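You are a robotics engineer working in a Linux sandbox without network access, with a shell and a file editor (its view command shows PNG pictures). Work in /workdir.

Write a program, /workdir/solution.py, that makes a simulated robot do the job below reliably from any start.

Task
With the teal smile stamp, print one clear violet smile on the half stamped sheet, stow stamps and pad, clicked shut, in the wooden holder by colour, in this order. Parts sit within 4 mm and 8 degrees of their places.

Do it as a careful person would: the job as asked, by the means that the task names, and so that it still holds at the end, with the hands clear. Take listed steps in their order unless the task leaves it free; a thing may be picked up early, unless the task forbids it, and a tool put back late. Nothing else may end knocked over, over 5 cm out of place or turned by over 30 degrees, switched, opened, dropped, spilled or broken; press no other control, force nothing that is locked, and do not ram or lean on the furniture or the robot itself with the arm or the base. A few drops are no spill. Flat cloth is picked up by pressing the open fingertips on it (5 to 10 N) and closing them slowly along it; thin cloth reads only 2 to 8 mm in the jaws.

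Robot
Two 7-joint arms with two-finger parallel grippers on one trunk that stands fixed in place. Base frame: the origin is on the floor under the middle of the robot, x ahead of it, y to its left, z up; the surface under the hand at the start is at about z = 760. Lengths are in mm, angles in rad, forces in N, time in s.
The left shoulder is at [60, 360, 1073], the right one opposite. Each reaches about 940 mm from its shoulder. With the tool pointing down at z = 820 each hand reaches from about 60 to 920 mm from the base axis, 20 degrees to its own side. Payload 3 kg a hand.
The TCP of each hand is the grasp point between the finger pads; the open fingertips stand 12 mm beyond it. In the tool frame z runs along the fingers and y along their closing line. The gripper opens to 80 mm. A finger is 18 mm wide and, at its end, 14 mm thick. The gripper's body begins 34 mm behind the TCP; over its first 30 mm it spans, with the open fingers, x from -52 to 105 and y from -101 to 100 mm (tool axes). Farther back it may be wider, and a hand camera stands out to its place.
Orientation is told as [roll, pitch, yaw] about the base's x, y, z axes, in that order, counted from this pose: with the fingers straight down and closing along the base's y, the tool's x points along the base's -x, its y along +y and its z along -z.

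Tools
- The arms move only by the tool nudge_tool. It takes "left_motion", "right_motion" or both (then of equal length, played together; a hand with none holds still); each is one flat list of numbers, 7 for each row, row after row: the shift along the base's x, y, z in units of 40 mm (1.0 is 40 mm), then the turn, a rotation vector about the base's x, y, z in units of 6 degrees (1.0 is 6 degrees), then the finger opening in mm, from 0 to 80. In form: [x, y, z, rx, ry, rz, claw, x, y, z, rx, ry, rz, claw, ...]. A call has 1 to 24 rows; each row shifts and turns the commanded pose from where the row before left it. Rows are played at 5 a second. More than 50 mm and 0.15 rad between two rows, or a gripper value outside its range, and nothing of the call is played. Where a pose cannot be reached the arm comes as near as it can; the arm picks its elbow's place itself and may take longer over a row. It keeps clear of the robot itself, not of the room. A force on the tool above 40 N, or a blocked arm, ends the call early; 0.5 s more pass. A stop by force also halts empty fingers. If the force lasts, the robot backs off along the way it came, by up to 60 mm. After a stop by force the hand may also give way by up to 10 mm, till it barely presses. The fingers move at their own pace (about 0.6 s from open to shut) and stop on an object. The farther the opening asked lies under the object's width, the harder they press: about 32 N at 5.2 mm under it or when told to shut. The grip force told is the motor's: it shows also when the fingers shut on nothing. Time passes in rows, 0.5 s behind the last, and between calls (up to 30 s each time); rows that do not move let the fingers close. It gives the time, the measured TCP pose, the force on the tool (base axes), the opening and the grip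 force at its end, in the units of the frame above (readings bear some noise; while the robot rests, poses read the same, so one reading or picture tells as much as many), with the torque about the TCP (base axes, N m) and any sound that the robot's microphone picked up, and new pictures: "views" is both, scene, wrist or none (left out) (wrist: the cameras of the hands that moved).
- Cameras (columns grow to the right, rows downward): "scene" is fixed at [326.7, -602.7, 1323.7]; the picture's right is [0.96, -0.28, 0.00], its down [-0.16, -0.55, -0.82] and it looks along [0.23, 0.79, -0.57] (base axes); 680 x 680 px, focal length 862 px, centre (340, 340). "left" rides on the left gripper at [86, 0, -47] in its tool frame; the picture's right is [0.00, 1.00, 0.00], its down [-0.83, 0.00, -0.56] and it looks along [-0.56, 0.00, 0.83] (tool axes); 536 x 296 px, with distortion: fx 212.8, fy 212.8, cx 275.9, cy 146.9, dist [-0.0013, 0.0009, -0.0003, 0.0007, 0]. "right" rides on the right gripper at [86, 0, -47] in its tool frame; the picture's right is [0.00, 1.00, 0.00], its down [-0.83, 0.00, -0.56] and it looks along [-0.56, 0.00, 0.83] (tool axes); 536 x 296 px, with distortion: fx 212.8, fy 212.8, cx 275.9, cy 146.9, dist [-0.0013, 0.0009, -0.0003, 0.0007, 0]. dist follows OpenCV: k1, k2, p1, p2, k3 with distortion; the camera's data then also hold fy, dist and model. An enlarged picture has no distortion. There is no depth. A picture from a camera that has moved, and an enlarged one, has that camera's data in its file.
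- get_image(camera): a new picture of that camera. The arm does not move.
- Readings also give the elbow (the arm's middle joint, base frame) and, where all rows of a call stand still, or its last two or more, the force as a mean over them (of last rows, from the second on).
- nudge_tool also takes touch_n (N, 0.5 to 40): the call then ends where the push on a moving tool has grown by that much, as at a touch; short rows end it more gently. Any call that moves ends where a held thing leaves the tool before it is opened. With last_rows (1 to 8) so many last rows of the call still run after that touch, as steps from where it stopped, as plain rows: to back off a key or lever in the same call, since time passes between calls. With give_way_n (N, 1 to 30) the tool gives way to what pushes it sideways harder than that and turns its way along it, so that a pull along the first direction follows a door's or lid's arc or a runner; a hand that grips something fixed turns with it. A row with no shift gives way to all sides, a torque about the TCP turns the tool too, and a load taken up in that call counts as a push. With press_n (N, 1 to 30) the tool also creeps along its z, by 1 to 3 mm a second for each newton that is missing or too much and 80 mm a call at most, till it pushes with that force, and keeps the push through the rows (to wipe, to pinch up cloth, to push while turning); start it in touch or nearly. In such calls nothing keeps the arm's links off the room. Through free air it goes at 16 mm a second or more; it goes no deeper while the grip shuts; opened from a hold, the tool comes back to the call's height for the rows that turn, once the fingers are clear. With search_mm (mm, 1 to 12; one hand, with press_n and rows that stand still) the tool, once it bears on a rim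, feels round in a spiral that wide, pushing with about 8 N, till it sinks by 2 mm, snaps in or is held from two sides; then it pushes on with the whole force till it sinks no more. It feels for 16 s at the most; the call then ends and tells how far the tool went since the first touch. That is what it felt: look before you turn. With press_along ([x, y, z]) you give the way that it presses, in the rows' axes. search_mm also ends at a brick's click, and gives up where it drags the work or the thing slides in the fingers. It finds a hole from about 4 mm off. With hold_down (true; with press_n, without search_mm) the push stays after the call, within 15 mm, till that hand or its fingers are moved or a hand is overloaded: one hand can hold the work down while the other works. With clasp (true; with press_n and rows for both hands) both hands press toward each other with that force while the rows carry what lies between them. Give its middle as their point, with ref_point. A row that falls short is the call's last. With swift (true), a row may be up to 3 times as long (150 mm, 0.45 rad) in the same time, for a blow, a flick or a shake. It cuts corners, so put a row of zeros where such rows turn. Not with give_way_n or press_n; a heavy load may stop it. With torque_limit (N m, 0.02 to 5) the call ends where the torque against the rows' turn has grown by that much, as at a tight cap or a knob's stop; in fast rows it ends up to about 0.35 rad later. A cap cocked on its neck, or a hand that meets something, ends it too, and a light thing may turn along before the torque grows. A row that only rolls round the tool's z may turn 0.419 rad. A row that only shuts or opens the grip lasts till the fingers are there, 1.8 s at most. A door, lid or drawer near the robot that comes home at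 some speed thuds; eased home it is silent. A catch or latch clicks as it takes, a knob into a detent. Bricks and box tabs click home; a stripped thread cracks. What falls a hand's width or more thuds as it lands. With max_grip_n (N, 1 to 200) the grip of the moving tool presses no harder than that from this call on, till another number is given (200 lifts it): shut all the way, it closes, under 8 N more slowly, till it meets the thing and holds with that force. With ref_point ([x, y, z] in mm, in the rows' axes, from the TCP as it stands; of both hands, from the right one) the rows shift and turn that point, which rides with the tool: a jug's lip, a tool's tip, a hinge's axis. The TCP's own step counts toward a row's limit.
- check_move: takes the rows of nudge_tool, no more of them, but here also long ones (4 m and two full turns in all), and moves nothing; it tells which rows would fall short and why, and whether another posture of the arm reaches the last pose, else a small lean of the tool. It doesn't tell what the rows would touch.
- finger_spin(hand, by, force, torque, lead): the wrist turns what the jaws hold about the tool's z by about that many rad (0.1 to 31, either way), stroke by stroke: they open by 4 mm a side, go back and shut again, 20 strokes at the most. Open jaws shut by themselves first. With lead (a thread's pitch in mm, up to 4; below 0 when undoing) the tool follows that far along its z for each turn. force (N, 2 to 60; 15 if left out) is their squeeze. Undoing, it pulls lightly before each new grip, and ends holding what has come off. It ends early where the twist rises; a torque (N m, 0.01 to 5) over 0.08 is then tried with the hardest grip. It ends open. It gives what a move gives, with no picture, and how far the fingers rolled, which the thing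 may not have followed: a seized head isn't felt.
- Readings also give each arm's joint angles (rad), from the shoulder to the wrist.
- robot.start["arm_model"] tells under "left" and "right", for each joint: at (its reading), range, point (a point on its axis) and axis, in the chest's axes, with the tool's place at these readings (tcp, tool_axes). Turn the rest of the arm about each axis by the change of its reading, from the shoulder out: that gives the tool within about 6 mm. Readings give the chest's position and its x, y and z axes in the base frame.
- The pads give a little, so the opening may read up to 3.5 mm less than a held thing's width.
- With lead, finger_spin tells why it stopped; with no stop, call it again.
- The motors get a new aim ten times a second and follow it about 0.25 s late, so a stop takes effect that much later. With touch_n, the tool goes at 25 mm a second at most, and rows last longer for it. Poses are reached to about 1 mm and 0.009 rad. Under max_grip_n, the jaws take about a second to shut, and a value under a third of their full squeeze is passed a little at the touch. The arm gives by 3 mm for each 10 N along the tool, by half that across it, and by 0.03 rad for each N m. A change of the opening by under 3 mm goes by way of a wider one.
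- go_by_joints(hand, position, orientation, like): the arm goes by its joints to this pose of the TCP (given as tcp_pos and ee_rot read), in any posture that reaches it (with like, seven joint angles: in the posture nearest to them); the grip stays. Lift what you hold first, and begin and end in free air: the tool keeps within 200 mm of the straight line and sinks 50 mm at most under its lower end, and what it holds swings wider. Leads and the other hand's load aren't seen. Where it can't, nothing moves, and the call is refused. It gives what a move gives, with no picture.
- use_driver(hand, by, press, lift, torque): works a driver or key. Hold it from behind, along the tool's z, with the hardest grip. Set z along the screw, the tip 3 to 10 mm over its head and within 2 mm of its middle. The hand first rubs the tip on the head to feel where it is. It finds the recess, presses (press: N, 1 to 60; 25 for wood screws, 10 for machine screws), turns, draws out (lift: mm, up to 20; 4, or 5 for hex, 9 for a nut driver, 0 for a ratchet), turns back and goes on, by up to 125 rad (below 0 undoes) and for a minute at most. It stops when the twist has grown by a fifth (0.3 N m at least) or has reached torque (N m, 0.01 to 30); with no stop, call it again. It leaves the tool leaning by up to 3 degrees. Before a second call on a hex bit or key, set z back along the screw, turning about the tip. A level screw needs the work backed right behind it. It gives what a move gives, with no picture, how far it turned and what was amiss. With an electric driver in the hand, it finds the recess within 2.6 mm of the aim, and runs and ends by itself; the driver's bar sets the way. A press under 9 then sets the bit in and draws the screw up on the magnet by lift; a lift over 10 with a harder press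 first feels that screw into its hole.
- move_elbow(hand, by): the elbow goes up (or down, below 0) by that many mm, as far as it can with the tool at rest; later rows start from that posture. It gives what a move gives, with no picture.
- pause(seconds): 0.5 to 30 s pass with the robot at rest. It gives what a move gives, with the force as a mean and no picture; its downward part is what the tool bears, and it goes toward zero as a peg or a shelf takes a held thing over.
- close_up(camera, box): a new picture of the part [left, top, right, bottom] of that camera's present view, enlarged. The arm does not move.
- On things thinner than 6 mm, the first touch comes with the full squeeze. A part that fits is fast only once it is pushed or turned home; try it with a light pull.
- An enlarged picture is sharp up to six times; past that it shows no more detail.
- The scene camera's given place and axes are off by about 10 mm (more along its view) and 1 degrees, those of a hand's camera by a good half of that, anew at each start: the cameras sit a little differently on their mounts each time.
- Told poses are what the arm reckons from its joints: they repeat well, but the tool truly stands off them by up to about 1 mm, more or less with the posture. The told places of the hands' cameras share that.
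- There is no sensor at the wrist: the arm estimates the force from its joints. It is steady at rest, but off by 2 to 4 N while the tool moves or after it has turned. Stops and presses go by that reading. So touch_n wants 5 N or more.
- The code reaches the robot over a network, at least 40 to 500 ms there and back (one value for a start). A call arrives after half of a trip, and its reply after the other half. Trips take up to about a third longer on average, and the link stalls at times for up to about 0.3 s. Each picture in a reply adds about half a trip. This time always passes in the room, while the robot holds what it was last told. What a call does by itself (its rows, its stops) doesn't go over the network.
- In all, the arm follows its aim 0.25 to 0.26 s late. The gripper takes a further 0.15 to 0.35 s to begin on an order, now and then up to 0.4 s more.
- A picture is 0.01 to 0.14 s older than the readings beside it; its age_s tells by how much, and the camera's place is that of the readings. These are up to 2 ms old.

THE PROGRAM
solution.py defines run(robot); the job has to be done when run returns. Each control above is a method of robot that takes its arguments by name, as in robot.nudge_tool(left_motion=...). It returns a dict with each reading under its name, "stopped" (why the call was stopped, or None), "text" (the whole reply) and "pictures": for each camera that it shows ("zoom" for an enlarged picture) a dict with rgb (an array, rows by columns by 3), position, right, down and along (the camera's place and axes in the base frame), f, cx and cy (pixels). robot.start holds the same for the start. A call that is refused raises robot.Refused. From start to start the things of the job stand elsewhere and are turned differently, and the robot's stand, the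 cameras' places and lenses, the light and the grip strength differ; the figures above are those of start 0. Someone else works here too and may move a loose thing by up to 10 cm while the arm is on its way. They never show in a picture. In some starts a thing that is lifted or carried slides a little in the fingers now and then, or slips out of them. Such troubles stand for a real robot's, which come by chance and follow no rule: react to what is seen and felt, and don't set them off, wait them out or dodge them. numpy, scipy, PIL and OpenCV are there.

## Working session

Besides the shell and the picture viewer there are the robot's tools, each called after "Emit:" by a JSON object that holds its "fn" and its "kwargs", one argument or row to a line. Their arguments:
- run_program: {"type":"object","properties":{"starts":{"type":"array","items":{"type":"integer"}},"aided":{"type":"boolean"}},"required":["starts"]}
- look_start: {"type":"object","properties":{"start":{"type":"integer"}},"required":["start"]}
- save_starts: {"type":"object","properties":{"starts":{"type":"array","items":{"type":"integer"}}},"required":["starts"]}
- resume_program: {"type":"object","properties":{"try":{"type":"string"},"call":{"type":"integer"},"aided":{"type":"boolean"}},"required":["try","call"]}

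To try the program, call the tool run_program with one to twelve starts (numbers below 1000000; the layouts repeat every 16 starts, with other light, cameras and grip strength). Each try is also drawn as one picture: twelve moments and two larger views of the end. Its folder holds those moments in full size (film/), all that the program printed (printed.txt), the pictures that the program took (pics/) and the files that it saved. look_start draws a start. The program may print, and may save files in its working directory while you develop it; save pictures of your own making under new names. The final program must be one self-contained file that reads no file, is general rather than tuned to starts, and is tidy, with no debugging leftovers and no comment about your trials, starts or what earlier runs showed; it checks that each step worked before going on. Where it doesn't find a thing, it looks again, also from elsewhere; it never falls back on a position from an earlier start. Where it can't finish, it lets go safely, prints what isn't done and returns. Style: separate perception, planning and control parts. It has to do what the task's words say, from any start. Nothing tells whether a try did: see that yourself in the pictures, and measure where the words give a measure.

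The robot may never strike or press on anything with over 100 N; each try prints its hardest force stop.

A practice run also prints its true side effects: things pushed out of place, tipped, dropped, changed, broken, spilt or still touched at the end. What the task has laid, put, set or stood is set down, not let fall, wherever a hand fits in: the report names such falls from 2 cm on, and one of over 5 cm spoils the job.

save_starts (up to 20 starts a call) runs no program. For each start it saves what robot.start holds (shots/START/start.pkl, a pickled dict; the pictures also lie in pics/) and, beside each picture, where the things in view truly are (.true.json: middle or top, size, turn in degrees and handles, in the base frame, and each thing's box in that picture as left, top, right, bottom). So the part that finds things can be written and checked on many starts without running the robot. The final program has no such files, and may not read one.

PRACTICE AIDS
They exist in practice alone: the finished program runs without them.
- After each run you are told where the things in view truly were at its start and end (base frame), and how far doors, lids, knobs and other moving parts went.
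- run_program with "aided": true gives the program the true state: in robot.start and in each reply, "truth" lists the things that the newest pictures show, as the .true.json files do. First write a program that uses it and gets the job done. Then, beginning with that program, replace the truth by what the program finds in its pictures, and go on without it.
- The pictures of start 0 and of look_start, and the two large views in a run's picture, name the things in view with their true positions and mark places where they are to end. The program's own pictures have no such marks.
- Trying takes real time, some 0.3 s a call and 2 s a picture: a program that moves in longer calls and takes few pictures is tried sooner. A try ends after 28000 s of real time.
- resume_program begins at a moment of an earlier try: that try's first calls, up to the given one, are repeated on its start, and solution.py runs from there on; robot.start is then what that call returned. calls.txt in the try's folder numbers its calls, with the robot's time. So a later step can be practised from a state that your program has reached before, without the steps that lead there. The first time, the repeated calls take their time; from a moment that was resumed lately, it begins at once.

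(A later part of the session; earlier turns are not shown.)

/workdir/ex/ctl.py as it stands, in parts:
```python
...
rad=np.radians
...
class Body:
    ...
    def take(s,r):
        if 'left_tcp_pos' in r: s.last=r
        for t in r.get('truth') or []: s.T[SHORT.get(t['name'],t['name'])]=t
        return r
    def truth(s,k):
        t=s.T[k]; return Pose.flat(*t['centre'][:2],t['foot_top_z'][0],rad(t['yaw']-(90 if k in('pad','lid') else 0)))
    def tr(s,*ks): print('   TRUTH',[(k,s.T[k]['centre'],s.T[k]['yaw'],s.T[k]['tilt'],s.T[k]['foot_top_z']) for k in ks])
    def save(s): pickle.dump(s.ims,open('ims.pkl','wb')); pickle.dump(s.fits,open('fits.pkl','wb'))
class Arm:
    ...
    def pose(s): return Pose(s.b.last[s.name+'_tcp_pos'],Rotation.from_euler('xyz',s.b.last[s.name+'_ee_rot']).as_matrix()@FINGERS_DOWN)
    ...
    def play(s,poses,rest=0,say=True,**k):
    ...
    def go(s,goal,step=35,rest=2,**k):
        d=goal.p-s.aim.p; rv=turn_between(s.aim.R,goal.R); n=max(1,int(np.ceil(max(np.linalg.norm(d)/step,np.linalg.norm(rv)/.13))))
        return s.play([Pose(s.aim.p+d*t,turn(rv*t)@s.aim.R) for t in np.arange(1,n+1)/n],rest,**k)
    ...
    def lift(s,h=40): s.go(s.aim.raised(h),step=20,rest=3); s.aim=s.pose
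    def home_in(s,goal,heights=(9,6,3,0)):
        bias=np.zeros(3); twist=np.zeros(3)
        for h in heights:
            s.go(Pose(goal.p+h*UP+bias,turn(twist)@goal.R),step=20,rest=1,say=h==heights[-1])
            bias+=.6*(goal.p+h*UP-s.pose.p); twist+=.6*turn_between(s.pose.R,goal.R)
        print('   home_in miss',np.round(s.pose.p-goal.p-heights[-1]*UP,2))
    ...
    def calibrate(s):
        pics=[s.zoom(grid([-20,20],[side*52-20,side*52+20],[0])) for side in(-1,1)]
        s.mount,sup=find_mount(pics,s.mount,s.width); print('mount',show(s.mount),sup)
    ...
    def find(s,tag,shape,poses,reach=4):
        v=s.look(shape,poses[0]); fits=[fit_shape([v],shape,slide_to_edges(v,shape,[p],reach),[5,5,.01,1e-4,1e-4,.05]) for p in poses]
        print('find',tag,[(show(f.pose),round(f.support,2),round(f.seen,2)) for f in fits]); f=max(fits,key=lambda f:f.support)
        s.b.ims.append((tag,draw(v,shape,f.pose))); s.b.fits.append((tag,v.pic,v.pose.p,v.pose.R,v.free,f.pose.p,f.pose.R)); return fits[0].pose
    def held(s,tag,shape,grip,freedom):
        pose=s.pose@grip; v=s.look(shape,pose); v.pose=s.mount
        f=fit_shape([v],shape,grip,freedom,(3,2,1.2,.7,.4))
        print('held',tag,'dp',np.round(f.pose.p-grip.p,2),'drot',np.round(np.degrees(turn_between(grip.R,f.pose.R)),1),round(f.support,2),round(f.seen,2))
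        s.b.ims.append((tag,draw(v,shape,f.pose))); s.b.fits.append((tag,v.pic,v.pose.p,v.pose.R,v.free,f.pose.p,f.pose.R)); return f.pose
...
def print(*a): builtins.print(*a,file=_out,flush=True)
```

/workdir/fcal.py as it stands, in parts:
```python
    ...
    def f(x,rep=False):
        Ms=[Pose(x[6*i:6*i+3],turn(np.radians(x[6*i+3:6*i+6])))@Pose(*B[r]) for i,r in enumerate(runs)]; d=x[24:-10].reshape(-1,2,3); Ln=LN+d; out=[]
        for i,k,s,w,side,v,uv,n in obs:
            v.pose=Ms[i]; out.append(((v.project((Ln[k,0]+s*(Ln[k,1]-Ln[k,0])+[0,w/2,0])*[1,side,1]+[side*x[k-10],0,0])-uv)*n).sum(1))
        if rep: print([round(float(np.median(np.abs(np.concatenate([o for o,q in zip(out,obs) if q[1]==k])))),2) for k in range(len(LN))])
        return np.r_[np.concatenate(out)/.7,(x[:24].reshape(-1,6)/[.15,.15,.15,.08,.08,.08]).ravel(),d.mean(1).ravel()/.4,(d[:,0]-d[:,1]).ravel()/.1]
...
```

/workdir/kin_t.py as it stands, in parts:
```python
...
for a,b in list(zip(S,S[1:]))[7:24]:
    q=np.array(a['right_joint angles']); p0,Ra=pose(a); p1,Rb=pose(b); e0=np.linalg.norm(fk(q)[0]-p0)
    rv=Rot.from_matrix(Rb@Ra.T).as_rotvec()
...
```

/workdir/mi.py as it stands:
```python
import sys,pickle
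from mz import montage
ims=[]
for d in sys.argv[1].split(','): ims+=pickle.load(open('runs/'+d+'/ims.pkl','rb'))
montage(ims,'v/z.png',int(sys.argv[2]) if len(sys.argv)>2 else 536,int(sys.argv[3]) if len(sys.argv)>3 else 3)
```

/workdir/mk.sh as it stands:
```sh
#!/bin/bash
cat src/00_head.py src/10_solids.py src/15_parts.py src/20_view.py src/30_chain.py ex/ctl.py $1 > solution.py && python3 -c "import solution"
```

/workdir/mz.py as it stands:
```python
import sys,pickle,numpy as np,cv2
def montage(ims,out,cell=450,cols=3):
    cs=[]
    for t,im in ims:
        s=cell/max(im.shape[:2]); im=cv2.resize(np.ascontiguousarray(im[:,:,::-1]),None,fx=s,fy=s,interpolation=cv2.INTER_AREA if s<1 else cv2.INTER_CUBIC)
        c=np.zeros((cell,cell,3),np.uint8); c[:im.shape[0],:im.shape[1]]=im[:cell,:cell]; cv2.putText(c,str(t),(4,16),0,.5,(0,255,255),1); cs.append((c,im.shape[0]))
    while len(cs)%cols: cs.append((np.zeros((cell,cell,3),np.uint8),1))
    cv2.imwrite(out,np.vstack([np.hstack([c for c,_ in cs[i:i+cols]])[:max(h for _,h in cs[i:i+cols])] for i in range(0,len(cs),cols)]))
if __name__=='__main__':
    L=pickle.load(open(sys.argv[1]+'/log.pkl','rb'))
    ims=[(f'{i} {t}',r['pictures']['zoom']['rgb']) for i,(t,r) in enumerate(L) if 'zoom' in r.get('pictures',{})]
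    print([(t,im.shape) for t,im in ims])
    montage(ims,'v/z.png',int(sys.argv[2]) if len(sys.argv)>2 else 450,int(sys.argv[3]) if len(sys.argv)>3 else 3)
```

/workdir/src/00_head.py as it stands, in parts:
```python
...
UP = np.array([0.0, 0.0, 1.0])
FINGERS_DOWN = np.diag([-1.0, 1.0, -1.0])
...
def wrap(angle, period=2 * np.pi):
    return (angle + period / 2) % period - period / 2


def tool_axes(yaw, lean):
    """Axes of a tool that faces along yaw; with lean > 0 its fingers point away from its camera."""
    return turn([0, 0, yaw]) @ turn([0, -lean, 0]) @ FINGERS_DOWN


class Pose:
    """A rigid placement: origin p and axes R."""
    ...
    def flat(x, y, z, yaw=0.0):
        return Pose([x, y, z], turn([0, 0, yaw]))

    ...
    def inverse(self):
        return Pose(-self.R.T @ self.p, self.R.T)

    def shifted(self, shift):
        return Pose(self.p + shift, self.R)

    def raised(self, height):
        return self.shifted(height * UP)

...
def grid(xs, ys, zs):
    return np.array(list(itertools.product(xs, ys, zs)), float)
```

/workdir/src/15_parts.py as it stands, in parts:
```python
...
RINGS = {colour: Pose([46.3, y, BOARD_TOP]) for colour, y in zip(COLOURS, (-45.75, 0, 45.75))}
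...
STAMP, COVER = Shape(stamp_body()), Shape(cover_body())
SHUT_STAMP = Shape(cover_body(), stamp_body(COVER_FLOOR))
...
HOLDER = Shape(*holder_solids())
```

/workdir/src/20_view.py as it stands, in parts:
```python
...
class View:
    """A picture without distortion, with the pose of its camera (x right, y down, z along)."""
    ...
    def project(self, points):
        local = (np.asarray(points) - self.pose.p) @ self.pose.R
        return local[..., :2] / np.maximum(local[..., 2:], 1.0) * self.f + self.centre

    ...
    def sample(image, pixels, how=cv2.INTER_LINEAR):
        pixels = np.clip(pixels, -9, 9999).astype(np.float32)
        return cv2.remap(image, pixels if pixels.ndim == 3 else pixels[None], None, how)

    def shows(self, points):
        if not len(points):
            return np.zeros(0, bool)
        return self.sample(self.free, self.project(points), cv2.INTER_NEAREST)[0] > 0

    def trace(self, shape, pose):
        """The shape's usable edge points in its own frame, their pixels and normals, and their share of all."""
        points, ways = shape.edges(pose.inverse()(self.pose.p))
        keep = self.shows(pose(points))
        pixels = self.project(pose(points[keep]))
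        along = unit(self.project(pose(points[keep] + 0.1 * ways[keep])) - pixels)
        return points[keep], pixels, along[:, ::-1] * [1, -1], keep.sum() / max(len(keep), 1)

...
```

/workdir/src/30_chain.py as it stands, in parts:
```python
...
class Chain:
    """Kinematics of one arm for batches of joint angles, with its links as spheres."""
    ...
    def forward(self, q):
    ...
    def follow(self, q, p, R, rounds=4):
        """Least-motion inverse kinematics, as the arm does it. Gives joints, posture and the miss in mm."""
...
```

View /workdir/v/z.png

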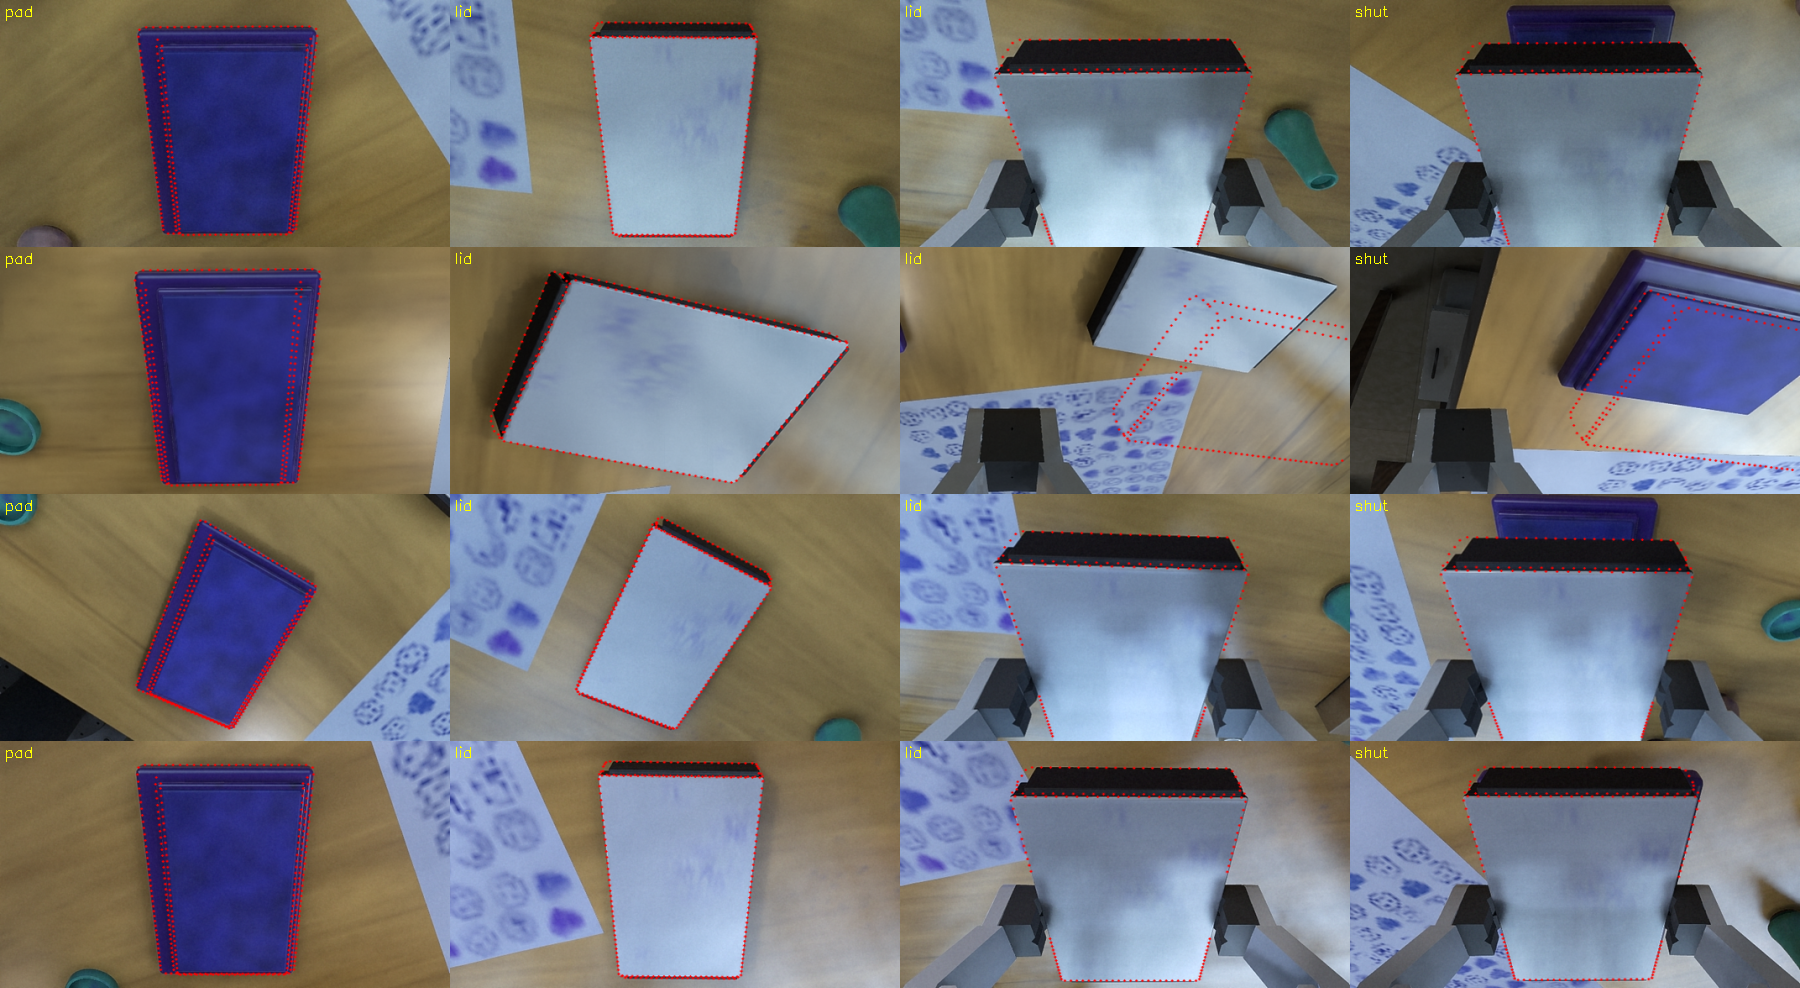

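```bash
cd /workdir && python3 - <<'E'
import pickle,numpy as np
d=pickle.load(open('shots/14/start.pkl','rb'))
for h in('left','right'):
    print(h,{k:np.round(v,3).tolist() for k,v in d['arm_model'][h].items()})
print([k for k in d])
E
cat >> ex/ctl.py <<'E'
def chain(b,h): return Chain(b.robot.start['arm_model'][h],Pose(b.last['chest position'],np.array(b.last['chest axes']).T))
def solve(c,goal,yaw,sw=0):
    d=goal.p-c.shoulder; az=np.arctan2(d[1],d[0]); q=np.array([[az-sw,.6,sw,1.5,0,1.0,0]]); 
    q[0,6]=c.range[6].mean(); f=c.forward(q); y0=np.arctan2(-f.R[0,0,1],f.R[0,1,1]); q[0,6]+=np.sign(f.axes[0,6,2])*wrap(yaw-y0)
    q,_,m=c.follow(q,goal.p[None],goal.R[None],40); print('ik',np.round(q[0],3),m); return q[0]
def jump(a,goal,q):
    t=a.b.last['t']
    r=a.b.take(a.b.robot.go_by_joints(hand=a.name,position=goal.p.tolist(),orientation=Rotation.from_matrix(goal.R@FINGERS_DOWN).as_euler('xyz').tolist(),like=q.tolist()))
    a.aim=goal; print('jump dt',round(r['t']-t,1),'dq',np.round(r[a.name+'_joint angles']-q,3),'dp',np.round(a.pose.p-goal.p,1),r['stopped'],{a:b for a,b in r.items() if not a.startswith(('left','right','chest','stopped')) and a not in('t','text','stopped','pictures','truth')})
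E
cat > ex/e3.py <<'E'
def run(robot):
    b=Body(robot); a=Arm(b,'right'); l=Arm(b,'left'); a.calibrate(); l.calibrate(); c=chain(b,'right')
    l.go(Pose([250,400,1050],FINGERS_DOWN))
    for sw in(.4,-.4,0):
        g=Pose([650,-100,950],tool_axes(1.5,0)); jump(a,g,solve(c,g,1.5,sw)); a.play([],3); a.go(g.raised(-30)); print(b.last['right_joint angles'])
    for k,lean,col in(('C',-40,'cream'),('P',-25,'pink')):
        st=b.truth(k+'s'); az=np.arctan2(st.p[1]+360,st.p[0]-60)+np.pi; R=tool_axes(az,rad(lean))
        g=Pose(st.p+[0,0,31],R); hov=g.shifted(-60*R[:,2]+20*UP)
        jump(a,hov.shifted(-50*R[:,2]),solve(c,hov.shifted(-50*R[:,2]),az)); a.go(hov)
        st=a.find('stamp',STAMP,[b.truth(k+'s')]); g=Pose(st.p+[0,0,31],R); a.grip(45)
        a.go(g.shifted(-30*R[:,2])); a.go(g,step=10); a.home_in(g,(0,0)); a.grip(0); b.tr(k+'s')
        grip=a.pose.inverse()@st; a.go(g.shifted(-40*R[:,2]+20*UP),step=15); b.tr(k+'s')
        grip=a.held('stamp',STAMP,grip,[2,.3,2,.02,.1,.02])
        a.go(hov.shifted(-50*R[:,2]))
        cv=b.truth(k+'c'); az=np.arctan2(cv.p[1]+360,cv.p[0]-60)+np.pi-.6; R=tool_axes(az,rad(lean)); g=Pose(cv.p+[0,0,120],R); jump(a,g,solve(c,g,az))
        a.go(g.raised(-45)); cv=a.find('cover',COVER,[b.truth(k+'c')]); grip=a.held('stamp',STAMP,grip,[2,.3,2,.02,.1,.02]); b.tr(k+'s')
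        g=Pose.flat(*cv.p[:2],762,(a.pose@grip).yaw)@grip.inverse(); a.home_in(g.raised(7))
        r=a.go(a.aim.raised(-10),step=1,rest=0,touch_n=6); b.tr(k+'s',k+'c')
        a.play([],5,press_n=8,press_along=[0,0,-1]); b.tr(k+'s',k+'c'); a.lift(80); b.tr(k+'s',k+'c')
        grip=a.held('shut',SHUT_STAMP,grip@Pose([0,0,-2]),[2,.3,2,.02,.1,.02])
        H=b.truth('hold'); rg=H@RINGS[col]; az=np.arctan2(rg.p[1]+360,rg.p[0]-60)+np.pi; R=tool_axes(az,rad(lean)); g=Pose(rg.p+[0,0,80]-20*R[:,2],R); jump(a,g,solve(c,g,az))
        H=a.find('holder',HOLDER,[H]); rg=H@RINGS[col]
        g=Pose.flat(*rg.p,(a.pose@grip).yaw)@grip.inverse(); a.home_in(g.raised(11))
        r=a.go(a.aim.raised(-14),step=1.5,rest=0,touch_n=6); b.tr(k+'s',k+'c'); print('goal',g.p,'ring',rg.p)
        a.grip(34); a.go(a.aim.shifted(-70*R[:,2]+30*UP)); b.tr(k+'s',k+'c'); a.find('stowed',SHUT_STAMP,[rg])
    b.save()
E
./mk.sh ex/e3.py
```

```text
Traceback (most recent call last):
  File "<stdin>", line 4, in <module>
numpy._core._exceptions._UFuncOutputCastingError: Cannot cast ufunc 'multiply' output from dtype('float64') to dtype('bool') with casting rule 'same_kind'
```

Emit:
{"fn": "run_program", "kwargs": {
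  "starts": [14],
  "aided": true
}}

```text
start 14: the program ran to its end; ended at 108 s after 84 calls; force stops 6, the hardest at 40 N; side effects: none; picture: runs/014_start14/film.png
truly, at the start (base frame, mm): teal smile stamp middle [776.0, 24.0, 780.0], turned 143.0 degrees; half stamped sheet middle [673.0, -241.0, 760.0], its own corners [[513.0, -155.0, 760.0], [539.0, -364.0, 760.0], [834.0, -327.0, 760.0], [808.0, -119.0, 761.0]], 100% lying open; wooden stamp holder middle [739.0, 178.0, 774.0], turned -104.0 degrees; violet ink pad middle [618.0, -58.0, 766.0], turned -61.0 degrees; cover of the teal stamp middle [552.0, 142.0, 763.0], turned -1.0 degrees; cover of the pink stamp middle [572.0, 277.0, 763.0], turned -13.0 degrees; cover of the cream stamp middle [612.0, 165.0, 763.0], turned -71.0 degrees; lid of the violet ink pad middle [745.0, -68.0, 766.0], turned 1.0 degrees; pink wink stamp middle [698.0, 28.0, 780.0], turned 13.0 degrees; cream heart stamp middle [882.0, 20.0, 780.0], turned 153.0 degrees
truly, at the end (base frame, mm): teal smile stamp middle [776.0, 24.0, 780.0], turned 143.0 degrees; half stamped sheet middle [673.0, -241.0, 760.0], its own corners [[513.0, -155.0, 760.0], [539.0, -364.0, 760.0], [834.0, -327.0, 760.0], [808.0, -119.0, 761.0]], 100% lying open; wooden stamp holder middle [739.0, 178.0, 774.0], turned -104.0 degrees; violet ink pad middle [618.0, -58.0, 766.0], turned -61.0 degrees; cover of the teal stamp middle [552.0, 142.0, 763.0], turned -1.0 degrees; cover of the pink stamp middle [572.0, 277.0, 763.0], turned -13.0 degrees; cover of the cream stamp middle [612.0, 166.0, 763.0], turned -71.0 degrees; lid of the violet ink pad middle [745.0, -68.0, 766.0], turned 1.0 degrees; pink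 wink stamp middle [729.0, 133.0, 800.0], turned 17.0 degrees; cream heart stamp middle [772.0, 122.0, 800.0], turned 162.0 degrees
```

```bash
cd /workdir && cat runs/014_start14/out.txt | sed -e 's/np.float64//g' -e 's/(right hand).*got//' | cut -c1-250; python3 mi.py 014_start14 450 4
```

```text
mount ([80.41, -1.82, -36.28], [-33.7, 0.2, 90.1]) 0.9824561403508771
mount ([78.09, 0.33, -40.31], [-34.4, 0.1, 89.4]) 0.9781420765027322
left t 4.1 aim [ 250.  400. 1050.] at [249.4, 400.4, 1049.9] [0.0, 0.0, 0.0] F [1.7, -0.2, -1.5] w 79.9 0.0  {}
ik [ 0.117  0.439  0.331  1.814 -0.175  0.917 -0.974] [2.79592285e-13]
jump dt 2.7 dq [ 0.009 -0.003 -0.01   0.001  0.007 -0.001 -0.003] dp [ 0.1  0.4 -0.1] None {}
right t 8.1 aim [ 650. -100.  950.] at [650.0, -99.8, 949.9] [-0.002, -0.002, 1.5] F [5.1, -2.0, 3.7] w 79.9 0.0  {}
right t 9.3 aim [ 650. -100.  920.] at [650.4, -99.5, 920.3] [-0.002, -0.002, 1.5] F [6.6, -3.1, 4.3] w 79.9 0.1  {}
[0.133, 0.48, 0.311, 1.831, -0.187, 0.855, -0.965]
ik [ 0.71   0.439 -0.328  1.814  0.173  0.917 -1.195] [5.23217276e-13]
jump dt 1.9 dq [-0.035 -0.004  0.04  -0.001 -0.025 -0.002  0.019] dp [ 0.   0.2 -0.7] None {}
right t 12.5 aim [ 650. -100.  950.] at [650.0, -99.7, 949.6] [0.0, 0.003, 1.499] F [4.7, -2.6, 4.6] w 79.9 0.1  {}
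right t 13.8 aim [ 650. -100.  920.] at [649.6, -99.9, 919.8] [0.0, 0.003, 1.499] F [7.3, -1.3, 4.3] w 79.9 0.0  {}
[0.663, 0.475, -0.272, 1.833, 0.161, 0.855, -1.183]
ik [ 0.415  0.418  0.     1.817  0.     0.907 -1.085] [7.0216264e-13]
jump dt 1.3 dq [-0.014 -0.003  0.014  0.002 -0.005  0.001  0.003] dp [ 0.  -1.   0.1] None {}
right t 16.4 aim [ 650. -100.  950.] at [649.8, -100.6, 950.0] [0.002, -0.002, 1.499] F [6.4, -2.7, 3.6] w 79.9 0.0  {}
right t 17.7 aim [ 650. -100.  920.] at [650.0, -100.4, 919.8] [0.002, -0.002, 1.499] F [5.8, -3.2, 2.9] w 79.9 0.0  {}
[0.4, 0.461, 0.016, 1.833, -0.005, 0.848, -1.082]
ik [ 0.433  0.908  0.     1.424  0.     0.111 -3.142] [3.92716251e-13]
jump dt 3.6 dq [-0.032 -0.     0.031 -0.002 -0.091  0.006  0.065] dp [-0.1  0.3 -0.2] None {}
right t 22.8 aim [847.    3.8 857. ] at [846.5, 3.9, 857.0] [-0.002, 0.695, -2.71] F [5.3, -0.8, 3.7] w 79.9 0.1  {}
find stamp [(([882.88, 20.5, 760.0], [-0.0, 0.0, 155.3]), (0.84), (1.0))]
right t 24.8 aim [847.    3.8 857. ] at [846.5, 3.8, 856.9] [-0.002, 0.695, -2.71] F [6.7, -1.7, 2.5] w 44.9 0.1  {}
right t 26.2 aim [865.4  12.4 814. ] at [865.0, 12.6, 814.0] [-0.002, 0.695, -2.71] F [4.6, -3.6, 4.5] w 44.9 0.2  {}
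right t 27.5 aim [882.9  20.5 791. ] at [875.6, 16.9, 799.4] [-0.002, 0.693, -2.709] F [6.0, -1.7, 4.6] w 44.9 0.0  {'right hand out of reach, approached as far as the arm can': 'row 3 (row 3: the arm is stretched; short by 4.0 mm and 0.0 rad)'}
right t 28.6 aim [882.9  20.5 791. ] at [875.6, 17.0, 799.3] [-0.002, 0.695, -2.71] F [7.3, -1.6, 3.7] w 44.9 0.0  {}
right t 29.6 aim [887.2  22.6 786. ] at [875.7, 17.0, 798.5] [-0.002, 0.695, -2.71] F [6.1, -1.0, 4.8] w 44.9 0.1  {'right hand out of reach, approached as far as the arm can': 'row 1 (row 1: the arm is stretched; short by 6.0 mm and 0.0 rad)'}
   home_in miss [-7.18 -3.5   7.5 ]
right t 31.3 aim [887.2  22.6 786. ] at [875.7, 17.0, 798.3] [-0.002, 0.695, -2.71] F [5.8, -0.9, 4.3] w 15.5 35.1  {}
   TRUTH [('Cs', [882.0, 20.0, 780.0], 153.0, 0, [760.0, 800.0])]
right t 33.5 aim [859.5   9.7 841.6] at [848.0, 3.8, 854.2] [-0.002, 0.695, -2.71] F [6.7, -1.4, 4.2] w 15.5 35.2  {}
   TRUTH [('Cs', [854.0, 7.0, 836.0], 153.0, 0, [816.0, 856.0])]
held stamp dp [ 0.36  0.22 -0.46] drot [0.  0.4 0. ] 0.92 0.62
right t 35.5 aim [817.8  -9.7 895.3] at [806.5, -15.9, 907.3] [-0.002, 0.695, -2.71] F [7.5, -2.2, 5.4] w 15.4 34.7  {}
ik [ 1.195  0.802 -0.509  1.691 -0.519  0.209 -1.896] [3.29263177e-13]
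jump dt 2.5 dq [-0.005 -0.003  0.008 -0.    -0.003  0.004  0.001] dp [ 0.1  0.3 -0.4] None {}
right t 39.4 aim [612. 165. 835.] at [611.9, 165.0, 834.7] [0.0, 0.695, -2.983] F [6.3, -2.4, 4.9] w 15.4 35.0  {}
find cover [(([613.43, 161.44, 760.0], [0.0, 0.0, -71.0]), (0.19), (0.99))]
held stamp dp [-0.06 -0.    0.09] drot [0. 0. 0.] 0.91 0.63
   TRUTH [('Cs', [619.0, 166.0, 817.0], 137.0, 0, [797.0, 837.0])]
right t 44.6 aim [605.5 160.6 806.8] at [605.2, 160.2, 806.7] [-0.007, 0.689, -2.988] F [7.0, -0.6, 3.5] w 15.4 35.2  {}
   home_in miss [-0.61 -0.08 -0.18]
right t 46.6 aim [605.5 160.6 796.8] at [605.1, 160.4, 804.2] [-0.007, 0.689, -2.988] F [-0.6, -1.0, 2.8] w 15.4 34.9 stopped in row 7  {}
   TRUTH [('Cs', [612.0, 161.0, 786.0], 137.0, 1, [766.0, 806.0]), ('Cc', [612.0, 165.0, 763.0], -71.0, 1, [760.0, 767.0])]
right t 48.2 aim [605.1 160.4 804.2] at [605.7, 161.1, 803.3] [-0.009, 0.691, -2.989] F [0.0, -2.8, 8.1] w 15.4 34.8  {}
   TRUTH [('Cs', [613.0, 162.0, 785.0], 137.0, 0, [765.0, 805.0]), ('Cc', [612.0, 166.0, 763.0], -71.0, 2, [759.0, 766.0])]
right t 50.3 aim [605.1 160.4 884.2] at [605.5, 160.3, 879.7] [-0.007, 0.69, -2.988] F [0.0, -2.3, 0.6] w 15.4 34.6  {}
   TRUTH [('Cs', [612.0, 161.0, 861.0], 137.0, 1, [841.0, 882.0]), ('Cc', [612.0, 166.0, 763.0], -71.0, 0, [760.0, 766.0])]
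held shut dp [ 0.08  0.09 -0.17] drot [-0.2 -0.1 -0.1] 0.82 0.7
ik [ 0.595  0.989  0.     1.33   0.     0.124 -3.142] [2.28401766e-13]
jump dt 2.8 dq [-0.024 -0.001  0.023  0.003 -0.086 -0.004  0.065] dp [-0.2 -0.4 -0.4] None {}
find holder [(([740.1, 177.45, 760.0], [0.0, -0.0, -103.9]), (0.7), (0.77))]
right t 58.1 aim [767.2 117.7 830.4] at [767.1, 117.1, 830.9] [-0.009, 0.691, -2.553] F [-0.3, -0.8, 1.7] w 15.4 35.2  {}
   home_in miss [ 0.13 -0.11  0.43]
right t 60.8 aim [767.2 117.7 816.4] at [766.8, 117.8, 818.1] [-0.001, 0.693, -2.555] F [-0.4, -0.7, 2.5] w 15.4 35.0  {}
   TRUTH [('Cs', [772.0, 122.0, 800.0], 162.0, 0, [780.0, 820.0]), ('Cc', [612.0, 166.0, 763.0], -71.0, 0, [760.0, 766.0])]
goal [766.97044981 117.21357574 819.47330023] ring [773.40133712 121.52448893 779.79847666]
right t 62.4 aim [767.2 117.7 816.4] at [766.7, 118.0, 816.2] [-0.001, 0.693, -2.555] F [-0.4, -1.7, -1.2] w 34.4 0.0  {}
right t 64.2 aim [729.9  92.5 900. ] at [729.9, 92.7, 899.9] [-0.001, 0.693, -2.555] F [0.5, -2.0, -1.9] w 34.4 0.0  {}
   TRUTH [('Cs', [772.0, 122.0, 800.0], 162.0, 0, [780.0, 820.0]), ('Cc', [612.0, 166.0, 763.0], -71.0, 0, [760.0, 766.0])]
find stowed [(([773.35, 122.03, 779.8], [0.0, 0.0, -107.2]), (0.88), (1.0))]
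ik [ 0.546  0.515  0.     1.946  0.     0.244 -3.142] [3.32689273e-13]
jump dt 1.8 dq [-0.063 -0.     0.059  0.002 -0.093 -0.005  0.068] dp [ 0.2 -0.2 -0.1] None {}
right t 67.5 aim [676.3  14.8 865.4] at [676.0, 14.9, 865.3] [0.0, 0.438, -2.597] F [-0.1, -2.5, -0.9] w 34.4 0.0  {}
find stamp [(([698.9, 28.42, 760.0], [-0.0, -0.0, 16.8]), (0.74), (1.0))]
right t 69.5 aim [676.3  14.8 865.4] at [676.0, 14.9, 865.2] [0.0, 0.438, -2.597] F [0.1, -1.7, -1.0] w 45.4 0.0  {}
right t 71.0 aim [688.1  21.8 818.2] at [687.8, 21.9, 817.9] [0.0, 0.438, -2.597] F [-0.1, -1.4, -0.6] w 45.4 0.2  {}
right t 72.7 aim [698.9  28.4 791. ] at [698.9, 28.2, 791.0] [0.0, 0.438, -2.597] F [1.4, -0.5, 0.5] w 45.4 0.2  {}
right t 73.8 aim [698.9  28.4 791. ] at [698.8, 28.2, 791.0] [0.0, 0.438, -2.597] F [0.6, -0.2, 0.2] w 45.4 0.2  {}
right t 74.8 aim [699.   28.6 791. ] at [698.8, 28.2, 791.0] [0.0, 0.438, -2.597] F [0.5, -0.7, 0.4] w 45.4 0.0  {}
   home_in miss [-0.1  -0.22 -0.  ]
right t 76.6 aim [699.   28.6 791. ] at [698.8, 28.2, 791.0] [0.0, 0.438, -2.597] F [-0.6, -0.1, -0.1] w 18.6 35.2  {}
   TRUTH [('Ps', [699.0, 28.0, 780.0], 12.0, 1, [760.0, 800.0])]
right t 78.5 aim [684.5  19.6 847.3] at [684.3, 19.4, 847.1] [0.0, 0.438, -2.597] F [0.4, -1.0, -1.8] w 18.6 34.7  {}
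   TRUTH [('Ps', [684.0, 19.0, 836.0], 12.0, 1, [816.0, 856.0])]
held stamp dp [-0.13  0.38  0.19] drot [-0.5  0.4 -0.3] 0.95 0.35
right t 80.4 aim [658.3   3.8 910.7] at [658.2, 3.9, 910.7] [0.0, 0.438, -2.597] F [0.9, -1.1, -0.7] w 18.6 34.8  {}
ik [ 1.037  0.939 -0.165  1.25  -0.227  0.624 -2.311] [2.62683714e-13]
jump dt 2.1 dq [-0.016 -0.031 -0.018  0.059  0.033 -0.036 -0.066] dp [ 14.8 -21.2   0.9] stopped (right hand): the force on the tool passed its limit at 40 N (the readings are from after the stop); the commanded pose is now the measured one {'stops s
right t 83.6 aim [572. 277. 835.] at [587.0, 256.2, 874.4] [-0.002, 0.434, -2.831] F [0.1, 0.0, 1.1] w 18.5 35.1 stopped in row 2 (right hand): the force on the tool passed its limit at 40 N (the readings are from after the stop); the commanded pose 
find cover [(([573.1, 277.97, 760.0], [0.0, -0.0, -13.0]), (0.97), (1.0))]
held stamp dp [ 0.38  0.25 -0.21] drot [-0.2 -0.1 -0.1] 0.97 0.36
   TRUTH [('Ps', [586.0, 256.0, 863.0], -1.0, 1, [843.0, 883.0])]
right t 88.3 aim [546.4 316.6 694.2] at [587.2, 257.9, 857.2] [-0.03, 0.433, -2.839] F [-4.3, -9.1, -0.3] w 18.5 34.6 stopped in row 2 (right hand): the force on the tool passed its limit at 40 N (the readings are from after the stop); the commanded 
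   home_in miss [ 14.38 -20.02  57.32]
right t 90.3 aim [587.2 257.9 847.2] at [588.0, 258.0, 854.8] [-0.04, 0.437, -2.845] F [0.5, -1.5, 0.1] w 18.5 34.9 stopped in row 6  {'stops so far': '6, the hardest at 40 N'}
   TRUTH [('Ps', [587.0, 258.0, 844.0], -1.0, 2, [823.0, 864.0]), ('Pc', [572.0, 277.0, 763.0], -13.0, 0, [760.0, 766.0])]
right t 92.0 aim [588.  258.  854.8] at [587.9, 258.0, 842.9] [-0.037, 0.436, -2.845] F [0.8, -0.7, 0.4] w 18.5 34.8  {'stops so far': '6, the hardest at 40 N'}
   TRUTH [('Ps', [587.0, 258.0, 832.0], -1.0, 1, [811.0, 852.0]), ('Pc', [572.0, 277.0, 763.0], -13.0, 0, [760.0, 766.0])]
right t 94.0 aim [588.  258.  934.8] at [588.6, 258.2, 923.2] [-0.037, 0.436, -2.845] F [0.4, -3.1, 1.3] w 18.5 35.0  {'stops so far': '6, the hardest at 40 N'}
   TRUTH [('Ps', [588.0, 258.0, 912.0], -1.0, 1, [892.0, 932.0]), ('Pc', [572.0, 277.0, 763.0], -13.0, 0, [760.0, 766.0])]
held shut dp [-0.48  0.04  0.22] drot [-0.  -0.1 -0. ] 0.65 0.49
ik [ 0.636  0.918  0.     1.315  0.     0.472 -3.142] [5.04195198e-13]
jump dt 2.2 dq [-0.032 -0.     0.044  0.001 -0.063  0.001  0.037] dp [ 0.2 -0.3 -0.5] None {'stops so far': '6, the hardest at 40 N'}
find holder [(([740.35, 178.41, 760.0], [0.0, 0.0, -103.9]), (0.81), (0.94))]
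right t 101.3 aim [729.4 133.5 823.9] at [729.1, 133.3, 824.2] [-0.014, 0.44, -2.515] F [-0.2, 1.1, -1.1] w 18.3 35.1  {'stops so far': '6, the hardest at 40 N'}
   home_in miss [-0.12 -0.19  0.12]
right t 104.2 aim [729.4 133.5 809.9] at [729.2, 133.5, 811.1] [-0.014, 0.438, -2.515] F [-0.5, -2.9, 3.0] w 18.3 34.9 stopped in row 10  {'stops so far': '6, the hardest at 40 N'}
   TRUTH [('Ps', [729.0, 133.0, 800.0], 17.0, 0, [780.0, 820.0]), ('Pc', [572.0, 277.0, 763.0], -13.0, 0, [760.0, 766.0])]
goal [729.21765963 133.48727201 813.07576156] ring [729.2661008  133.46159366 779.79860695]
right t 105.7 aim [729.2 133.5 811.1] at [729.2, 133.5, 811.1] [-0.014, 0.44, -2.515] F [-1.0, -1.4, 3.0] w 34.4 0.1  {'stops so far': '6, the hardest at 40 N'}
right t 107.3 aim [705.4 115.9 904.5] at [705.5, 115.2, 904.3] [-0.014, 0.44, -2.515] F [2.3, -1.7, 2.1] w 34.4 0.0  {'stops so far': '6, the hardest at 40 N'}
   TRUTH [('Ps', [729.0, 133.0, 800.0], 17.0, 0, [780.0, 820.0]), ('Pc', [572.0, 277.0, 763.0], -13.0, 0, [760.0, 766.0])]
find stowed [(([729.86, 133.95, 779.8], [0.0, 0.0, -104.3]), (0.9), (1.0))]
```

View /workdir/v/z.png

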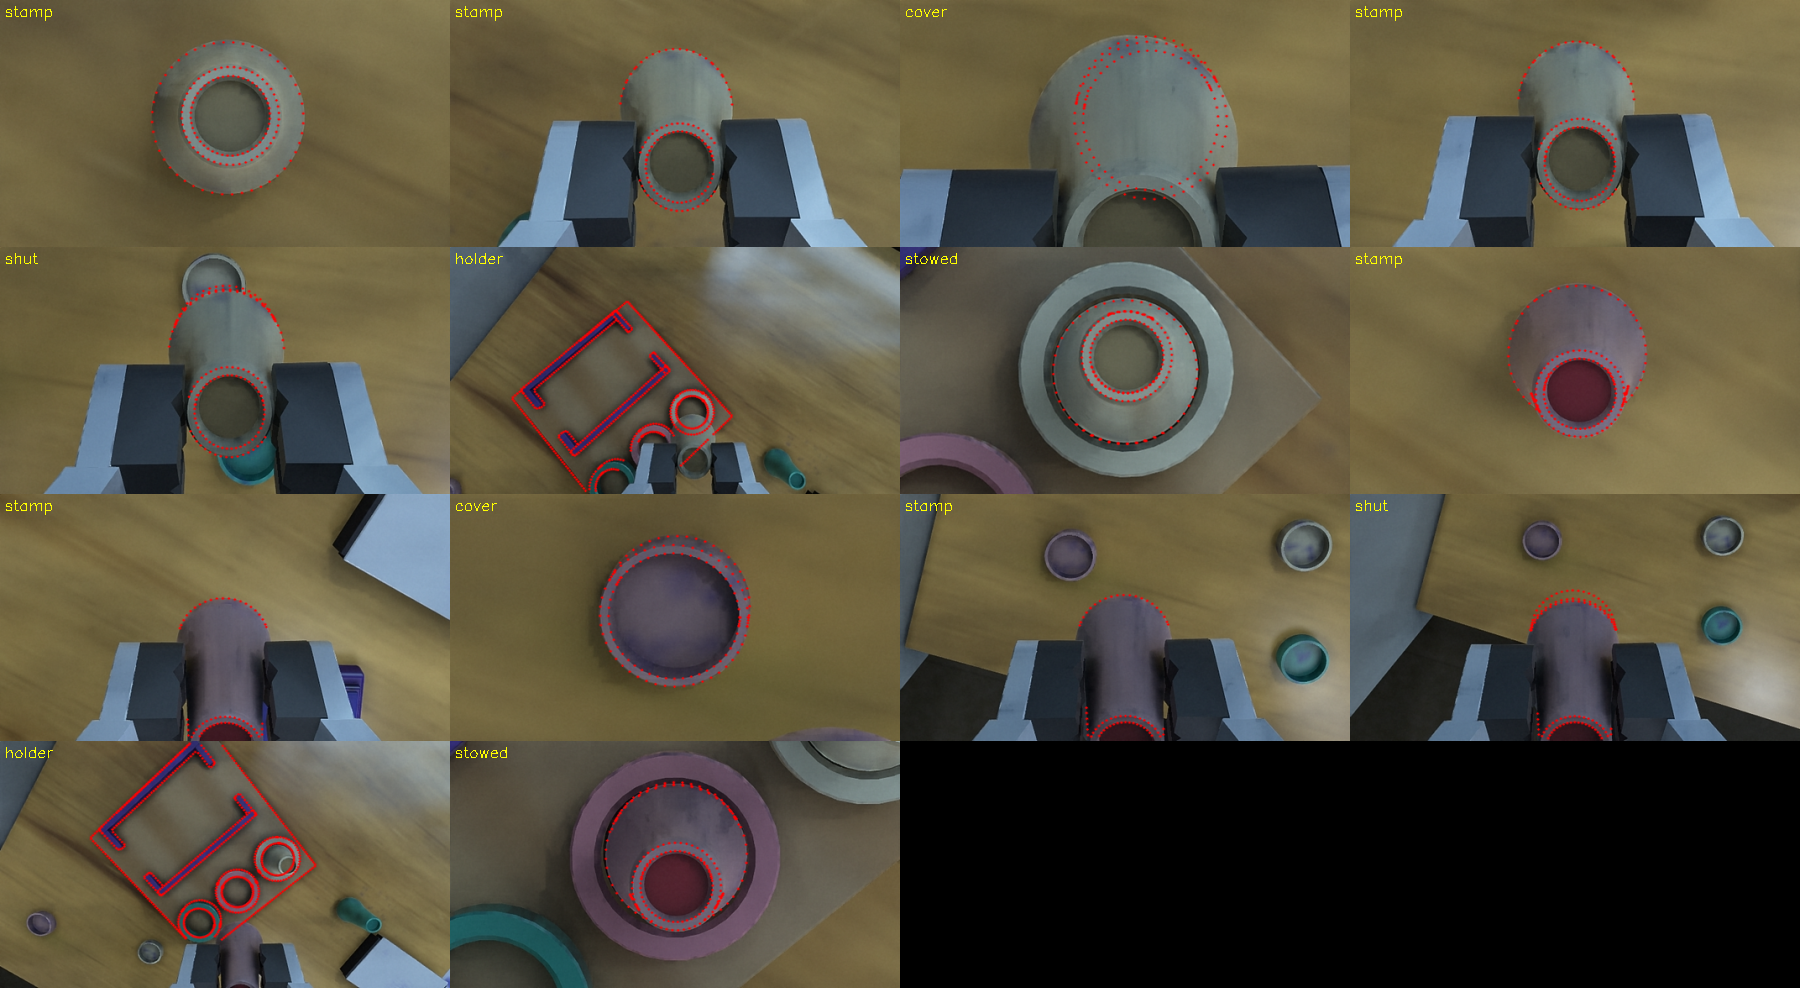

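```bash
cd /workdir && python3 - <<'E'
import pickle,numpy as np
d=pickle.load(open('shots/14/start.pkl','rb'))
for h in('left','right'):
    print(h,d['arm_model'][h])
print([k for k in d])
E
cat kin_t.py armt.py | head -60
```

```text
left {'at': [0.13352, -0.55117, 0.15673, 2.5871, 0.09215, 1.10252, 0.22637], 'range': [[-2.86234, 2.86234], [-1.72788, 1.72788], [-2.86234, 2.86234], [0.10472, 3.03687], [-2.86234, 2.86234], [-0.57596, 3.12414], [-3.64774, 2.07694]], 'point': [[60.0, 360.0, 0.0], [60.0, 360.0, 0.0], [-104.0, 382.0, 269.2], [-36.9, 360.0, 311.9], [331.4, 267.7, 211.6], [331.4, 267.7, 211.6], [417.1, 248.0, 104.5]], 'axis': [[0.0, 0.0, -1.0], [0.1331, 0.9911, 0.0], [0.519, -0.0697, -0.852], [0.2633, 0.9613, 0.0817], [-0.8694, 0.1997, 0.4521], [0.2237, 0.9747, -0.0004], [0.0009, 0.0002, 1.0]], 'slides': [False, False, False, False, False, False, False], 'tcp': [417.0, 247.9, 4.5], 'tool_axes': [[-1.0, -0.0008, 0.0009], [-0.0008, 1.0, -0.0002], [-0.0009, -0.0002, -1.0]]}
right {'at': [0.21101, 0.04154, 0.08343, 2.08968, -0.00419, 1.01002, 0.29671], 'range': [[-2.86234, 2.86234], [-1.72788, 1.72788], [-2.86234, 2.86234], [0.10472, 3.03687], [-2.86234, 2.86234], [-0.57596, 3.12414], [-3.64774, 2.07694]], 'point': [[60.0, -360.0, 0.0], [60.0, -360.0, 0.0], [72.8, -357.3, 315.7], [151.7, -333.3, 312.3], [504.8, -225.8, 178.1], [504.8, -225.8, 178.1], [589.0, -200.1, 71.2]], 'axis': [[0.0, 0.0, 1.0], [-0.2094, 0.9778, 0.0], [0.0406, 0.0087, 0.9991], [-0.29, 0.957, 0.0035], [0.8102, 0.2474, -0.5314], [-0.2922, 0.9564, -0.0001], [0.0005, 0.0, -1.0]], 'slides': [False, False, False, False, False, False, False], 'tcp': [589.1, -200.1, -28.8], 'tool_axes': [[-1.0, 0.0002, -0.0005], [0.0002, 1.0, 0.0], [0.0005, 0.0, -1.0]]}
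['stopped', 'text', 't', 'left_tcp_pos', 'left_ee_rot', 'left_ft_force', 'left_wrist_torque', 'left_width', 'left_gripper_force', 'left_joint angles', 'left_elbow', 'right_tcp_pos', 'right_ee_rot', 'right_ft_force', 'right_wrist_torque', 'right_width', 'right_gripper_force', 'right_joint angles', 'right_elbow', 'chest position', 'chest axes', 'pictures', 'arm_model']
import pickle,numpy as np
from scipy.spatial.transform import Rotation as Rot
R0=np.diag([-1.,1,-1])
L=pickle.load(open('runs/008_start0/log.pkl','rb'))
M=L[0][1]['arm_model']['right']; chest=np.array([0,0,1073.])
pt=np.array(M['point'])+chest; ax=np.array(M['axis']); ax/=np.linalg.norm(ax,axis=1)[:,None]; at=np.array(M['at']); rng=np.array(M['range'])
def fk(q):
    R=np.eye(3); t=np.zeros(3); P=[];A=[]
    for i in range(7):
        P.append(R@pt[i]+t);A.append(R@ax[i])
        Ri=Rot.from_rotvec(ax[i]*(q[i]-at[i])).as_matrix()
        t=t+R@(pt[i]-Ri@pt[i]); R=R@Ri
    return R@(np.array(M['tcp'])+chest)+t,R@np.array(M['tool_axes']).T,np.array(P),np.array(A)
S=[r for t,r in L if 'right_tcp_pos' in r]
def pose(r): return np.array(r['right_tcp_pos']),Rot.from_euler('xyz',r['right_ee_rot']).as_matrix()@R0
for a,b in list(zip(S,S[1:]))[7:24]:
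    q=np.array(a['right_joint angles']); p0,Ra=pose(a); p1,Rb=pose(b); e0=np.linalg.norm(fk(q)[0]-p0)
    rv=Rot.from_matrix(Rb@Ra.T).as_rotvec()
    for s in np.linspace(0,1,30):
        for k in range(2):
            p,R,P,A=fk(q); J=np.vstack([np.cross(A,p-P).T/1000,A.T])
            e=np.r_[(p0+s*(p1-p0)-p)/1000,Rot.from_matrix(Rot.from_rotvec(rv*s).as_matrix()@Ra@R.T).as_rotvec()]
            q=q+np.linalg.pinv(J)@e
    print(round(e0,1),np.round(q-b['right_joint angles'],2),b['right_joint angles'])
import pickle
exec(open('src/00_head.py').read()+open('src/30_chain.py').read())
from mz import montage
ims=[]
for run,tags in(('runs/009_start8',('left','grip')),('runs/009_start2',('grip',))):
    L=pickle.load(open(run+'/log.pkl','rb')); st=L[0][1]
    ch={h:Chain(st['arm_model'][h],Pose(st['chest position'])) for h in('left','right')}
    for t,r in L:
        if 'left_tcp_pos' in r: last=r
        if t in tags:
            p=list(r['pictures'].values())[0]; im=p['rgb'].copy()
            def pr(P):
                d=P-p['position']; z=d@p['along']; return np.c_[p['cx']+p['f']*(d@p['right'])/z,p['cy']+p['f']*(d@p['down'])/z],z
            h='left' if t=='left' else 'right'
            po=ch[h].forward(np.array([last[h+'_joint angles']]))
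            uv,z=pr(ch[h].spheres(po)[0])
            for a,b,rr in zip(uv,z,ch[h].sphere_radii): cv2.circle(im,tuple(a.astype(int)),int(rr*p['f']/b),(255,255,0),1)
            uv,z=pr(Pose(po.p[0],po.R[0])(np.vstack([GRIPPER_POINTS,finger_points(80)])))
            for a in uv: cv2.circle(im,tuple(a.astype(int)),1,(255,0,0),-1)
            ims.append((t,im))
montage([ims[i] for i in(1,2,4,5)],'v/z.png',600,2)
```

```bash
cd /workdir && cat > lib.py <<'E'
import pickle,json,glob,sys,time
for f in sorted(glob.glob('/workdir/src/*.py')): exec(compile(open(f).read(),f,'exec'))
from mz import montage
SHORT={'teal smile stamp':'Ts','pink wink stamp':'Ps','cream heart stamp':'Cs','cover of the teal stamp':'Tc','cover of the pink stamp':'Pc','cover of the cream stamp':'Cc','violet ink pad':'pad','lid of the violet ink pad':'lid','wooden stamp holder':'hold','half stamped sheet':'sheet'}
STARTS=list(range(16))+list(range(100,116))
def truths(s,cam='*'):
    return {SHORT.get(t['name'],t['name']):t for f in glob.glob(f'/workdir/shots/{s}/pics/000_{cam}.true.json') for t in json.load(open(f))['things']}
def start(s): return pickle.load(open(f'/workdir/shots/{s}/start.pkl','rb'))
def tpose(T,k): t=T[k]; return Pose.flat(*t['centre'][:2],760,np.radians(t['yaw']-(90 if k in('pad','lid') else 0)))
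def draw(view,shape,pose,im=None,col=(255,0,0),k=1):
    im=cv2.resize(view.rgb,None,fx=k,fy=k,interpolation=2) if im is None else im
    for u in view.trace(shape,pose)[1]: cv2.circle(im,tuple(np.round(((u+.5)*k-.5)*16).astype(int).tolist()),12,col,-1,cv2.LINE_AA,4)
    return im
E
cat > t2.py <<'E'
from lib import *
im=np.full((800,1600,3),255,np.uint8)
C={'Ts':(0,150,130),'Tc':(0,220,220),'Ps':(220,60,120),'Pc':(255,120,255),'Cs':(200,160,0),'Cc':(120,120,0),'pad':(60,0,200),'lid':(0,0,0),'sheet':(150,150,150),'table':(160,80,0)}
ch=lambda c:np.log((c[...,[0,2]]+4.)/(c[...,[1]]+4.))
S={k:[] for k in C}
for s in STARTS:
    d=start(s); sh=np.array(truths(s)['sheet']['centre'])
    for h in('left','right'):
        p=d['pictures'][h]; rgb=p['rgb']; T=truths(s,h)
        v=View(p,Pose(p['position'],np.array([p['right'],p['down'],p['along']]).T))
        P=sh+grid(np.arange(-160,300,10),np.arange(150,560,10),[0]); P=P[v.shows(P)]
        if len(P)<300: continue
        c=v.sample(v.rgb,v.project(P))[0].astype(float); b=ch(c)[:,1]; lo,hi=np.percentile(b,[5,35]); t=np.median(c[(b>lo)&(b<hi)],0)
        S['table'].append([*ch(t),np.log(t[1])]); cv2.circle(im,(int(400+300*ch(t)[0]),int(500-300*ch(t)[1])),3,C['table'],-1)
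        for k,q in T.items():
            if k not in C: continue
            l,tp,r,bt=q['box']; x,y=(l+r)//2,(tp+bt)//2
            if min(l,tp)<2 or r>533 or bt>293: continue
            m=np.median(rgb[y-1:y+2,x-1:x+2].reshape(-1,3),0); a=ch(m); e=a-ch(t); S[k].append([*e,np.log(m[1]/t[1])])
            cv2.circle(im,(int(400+300*a[0]),int(500-300*a[1])),3,C[k],-1); cv2.circle(im,(int(1300+300*e[0]),int(700-300*e[1])),3,C[k],-1)
for k in S:
    if S[k]: print(k,len(S[k]),*[np.round(np.percentile(S[k],q,axis=0),2) for q in(3,50,97)])
cv2.imwrite('v/z.png',cv2.resize(im[:,:,::-1],None,fx=.7,fy=.7,interpolation=3))
E
python3 t2.py
```

```text
Traceback (most recent call last):
  File "/workdir/t2.py", line 17, in <module>
    l,tp,r,bt=q['box']; x,y=(l+r)//2,(tp+bt)//2
              ~^^^^^^^
KeyError: 'box'
```

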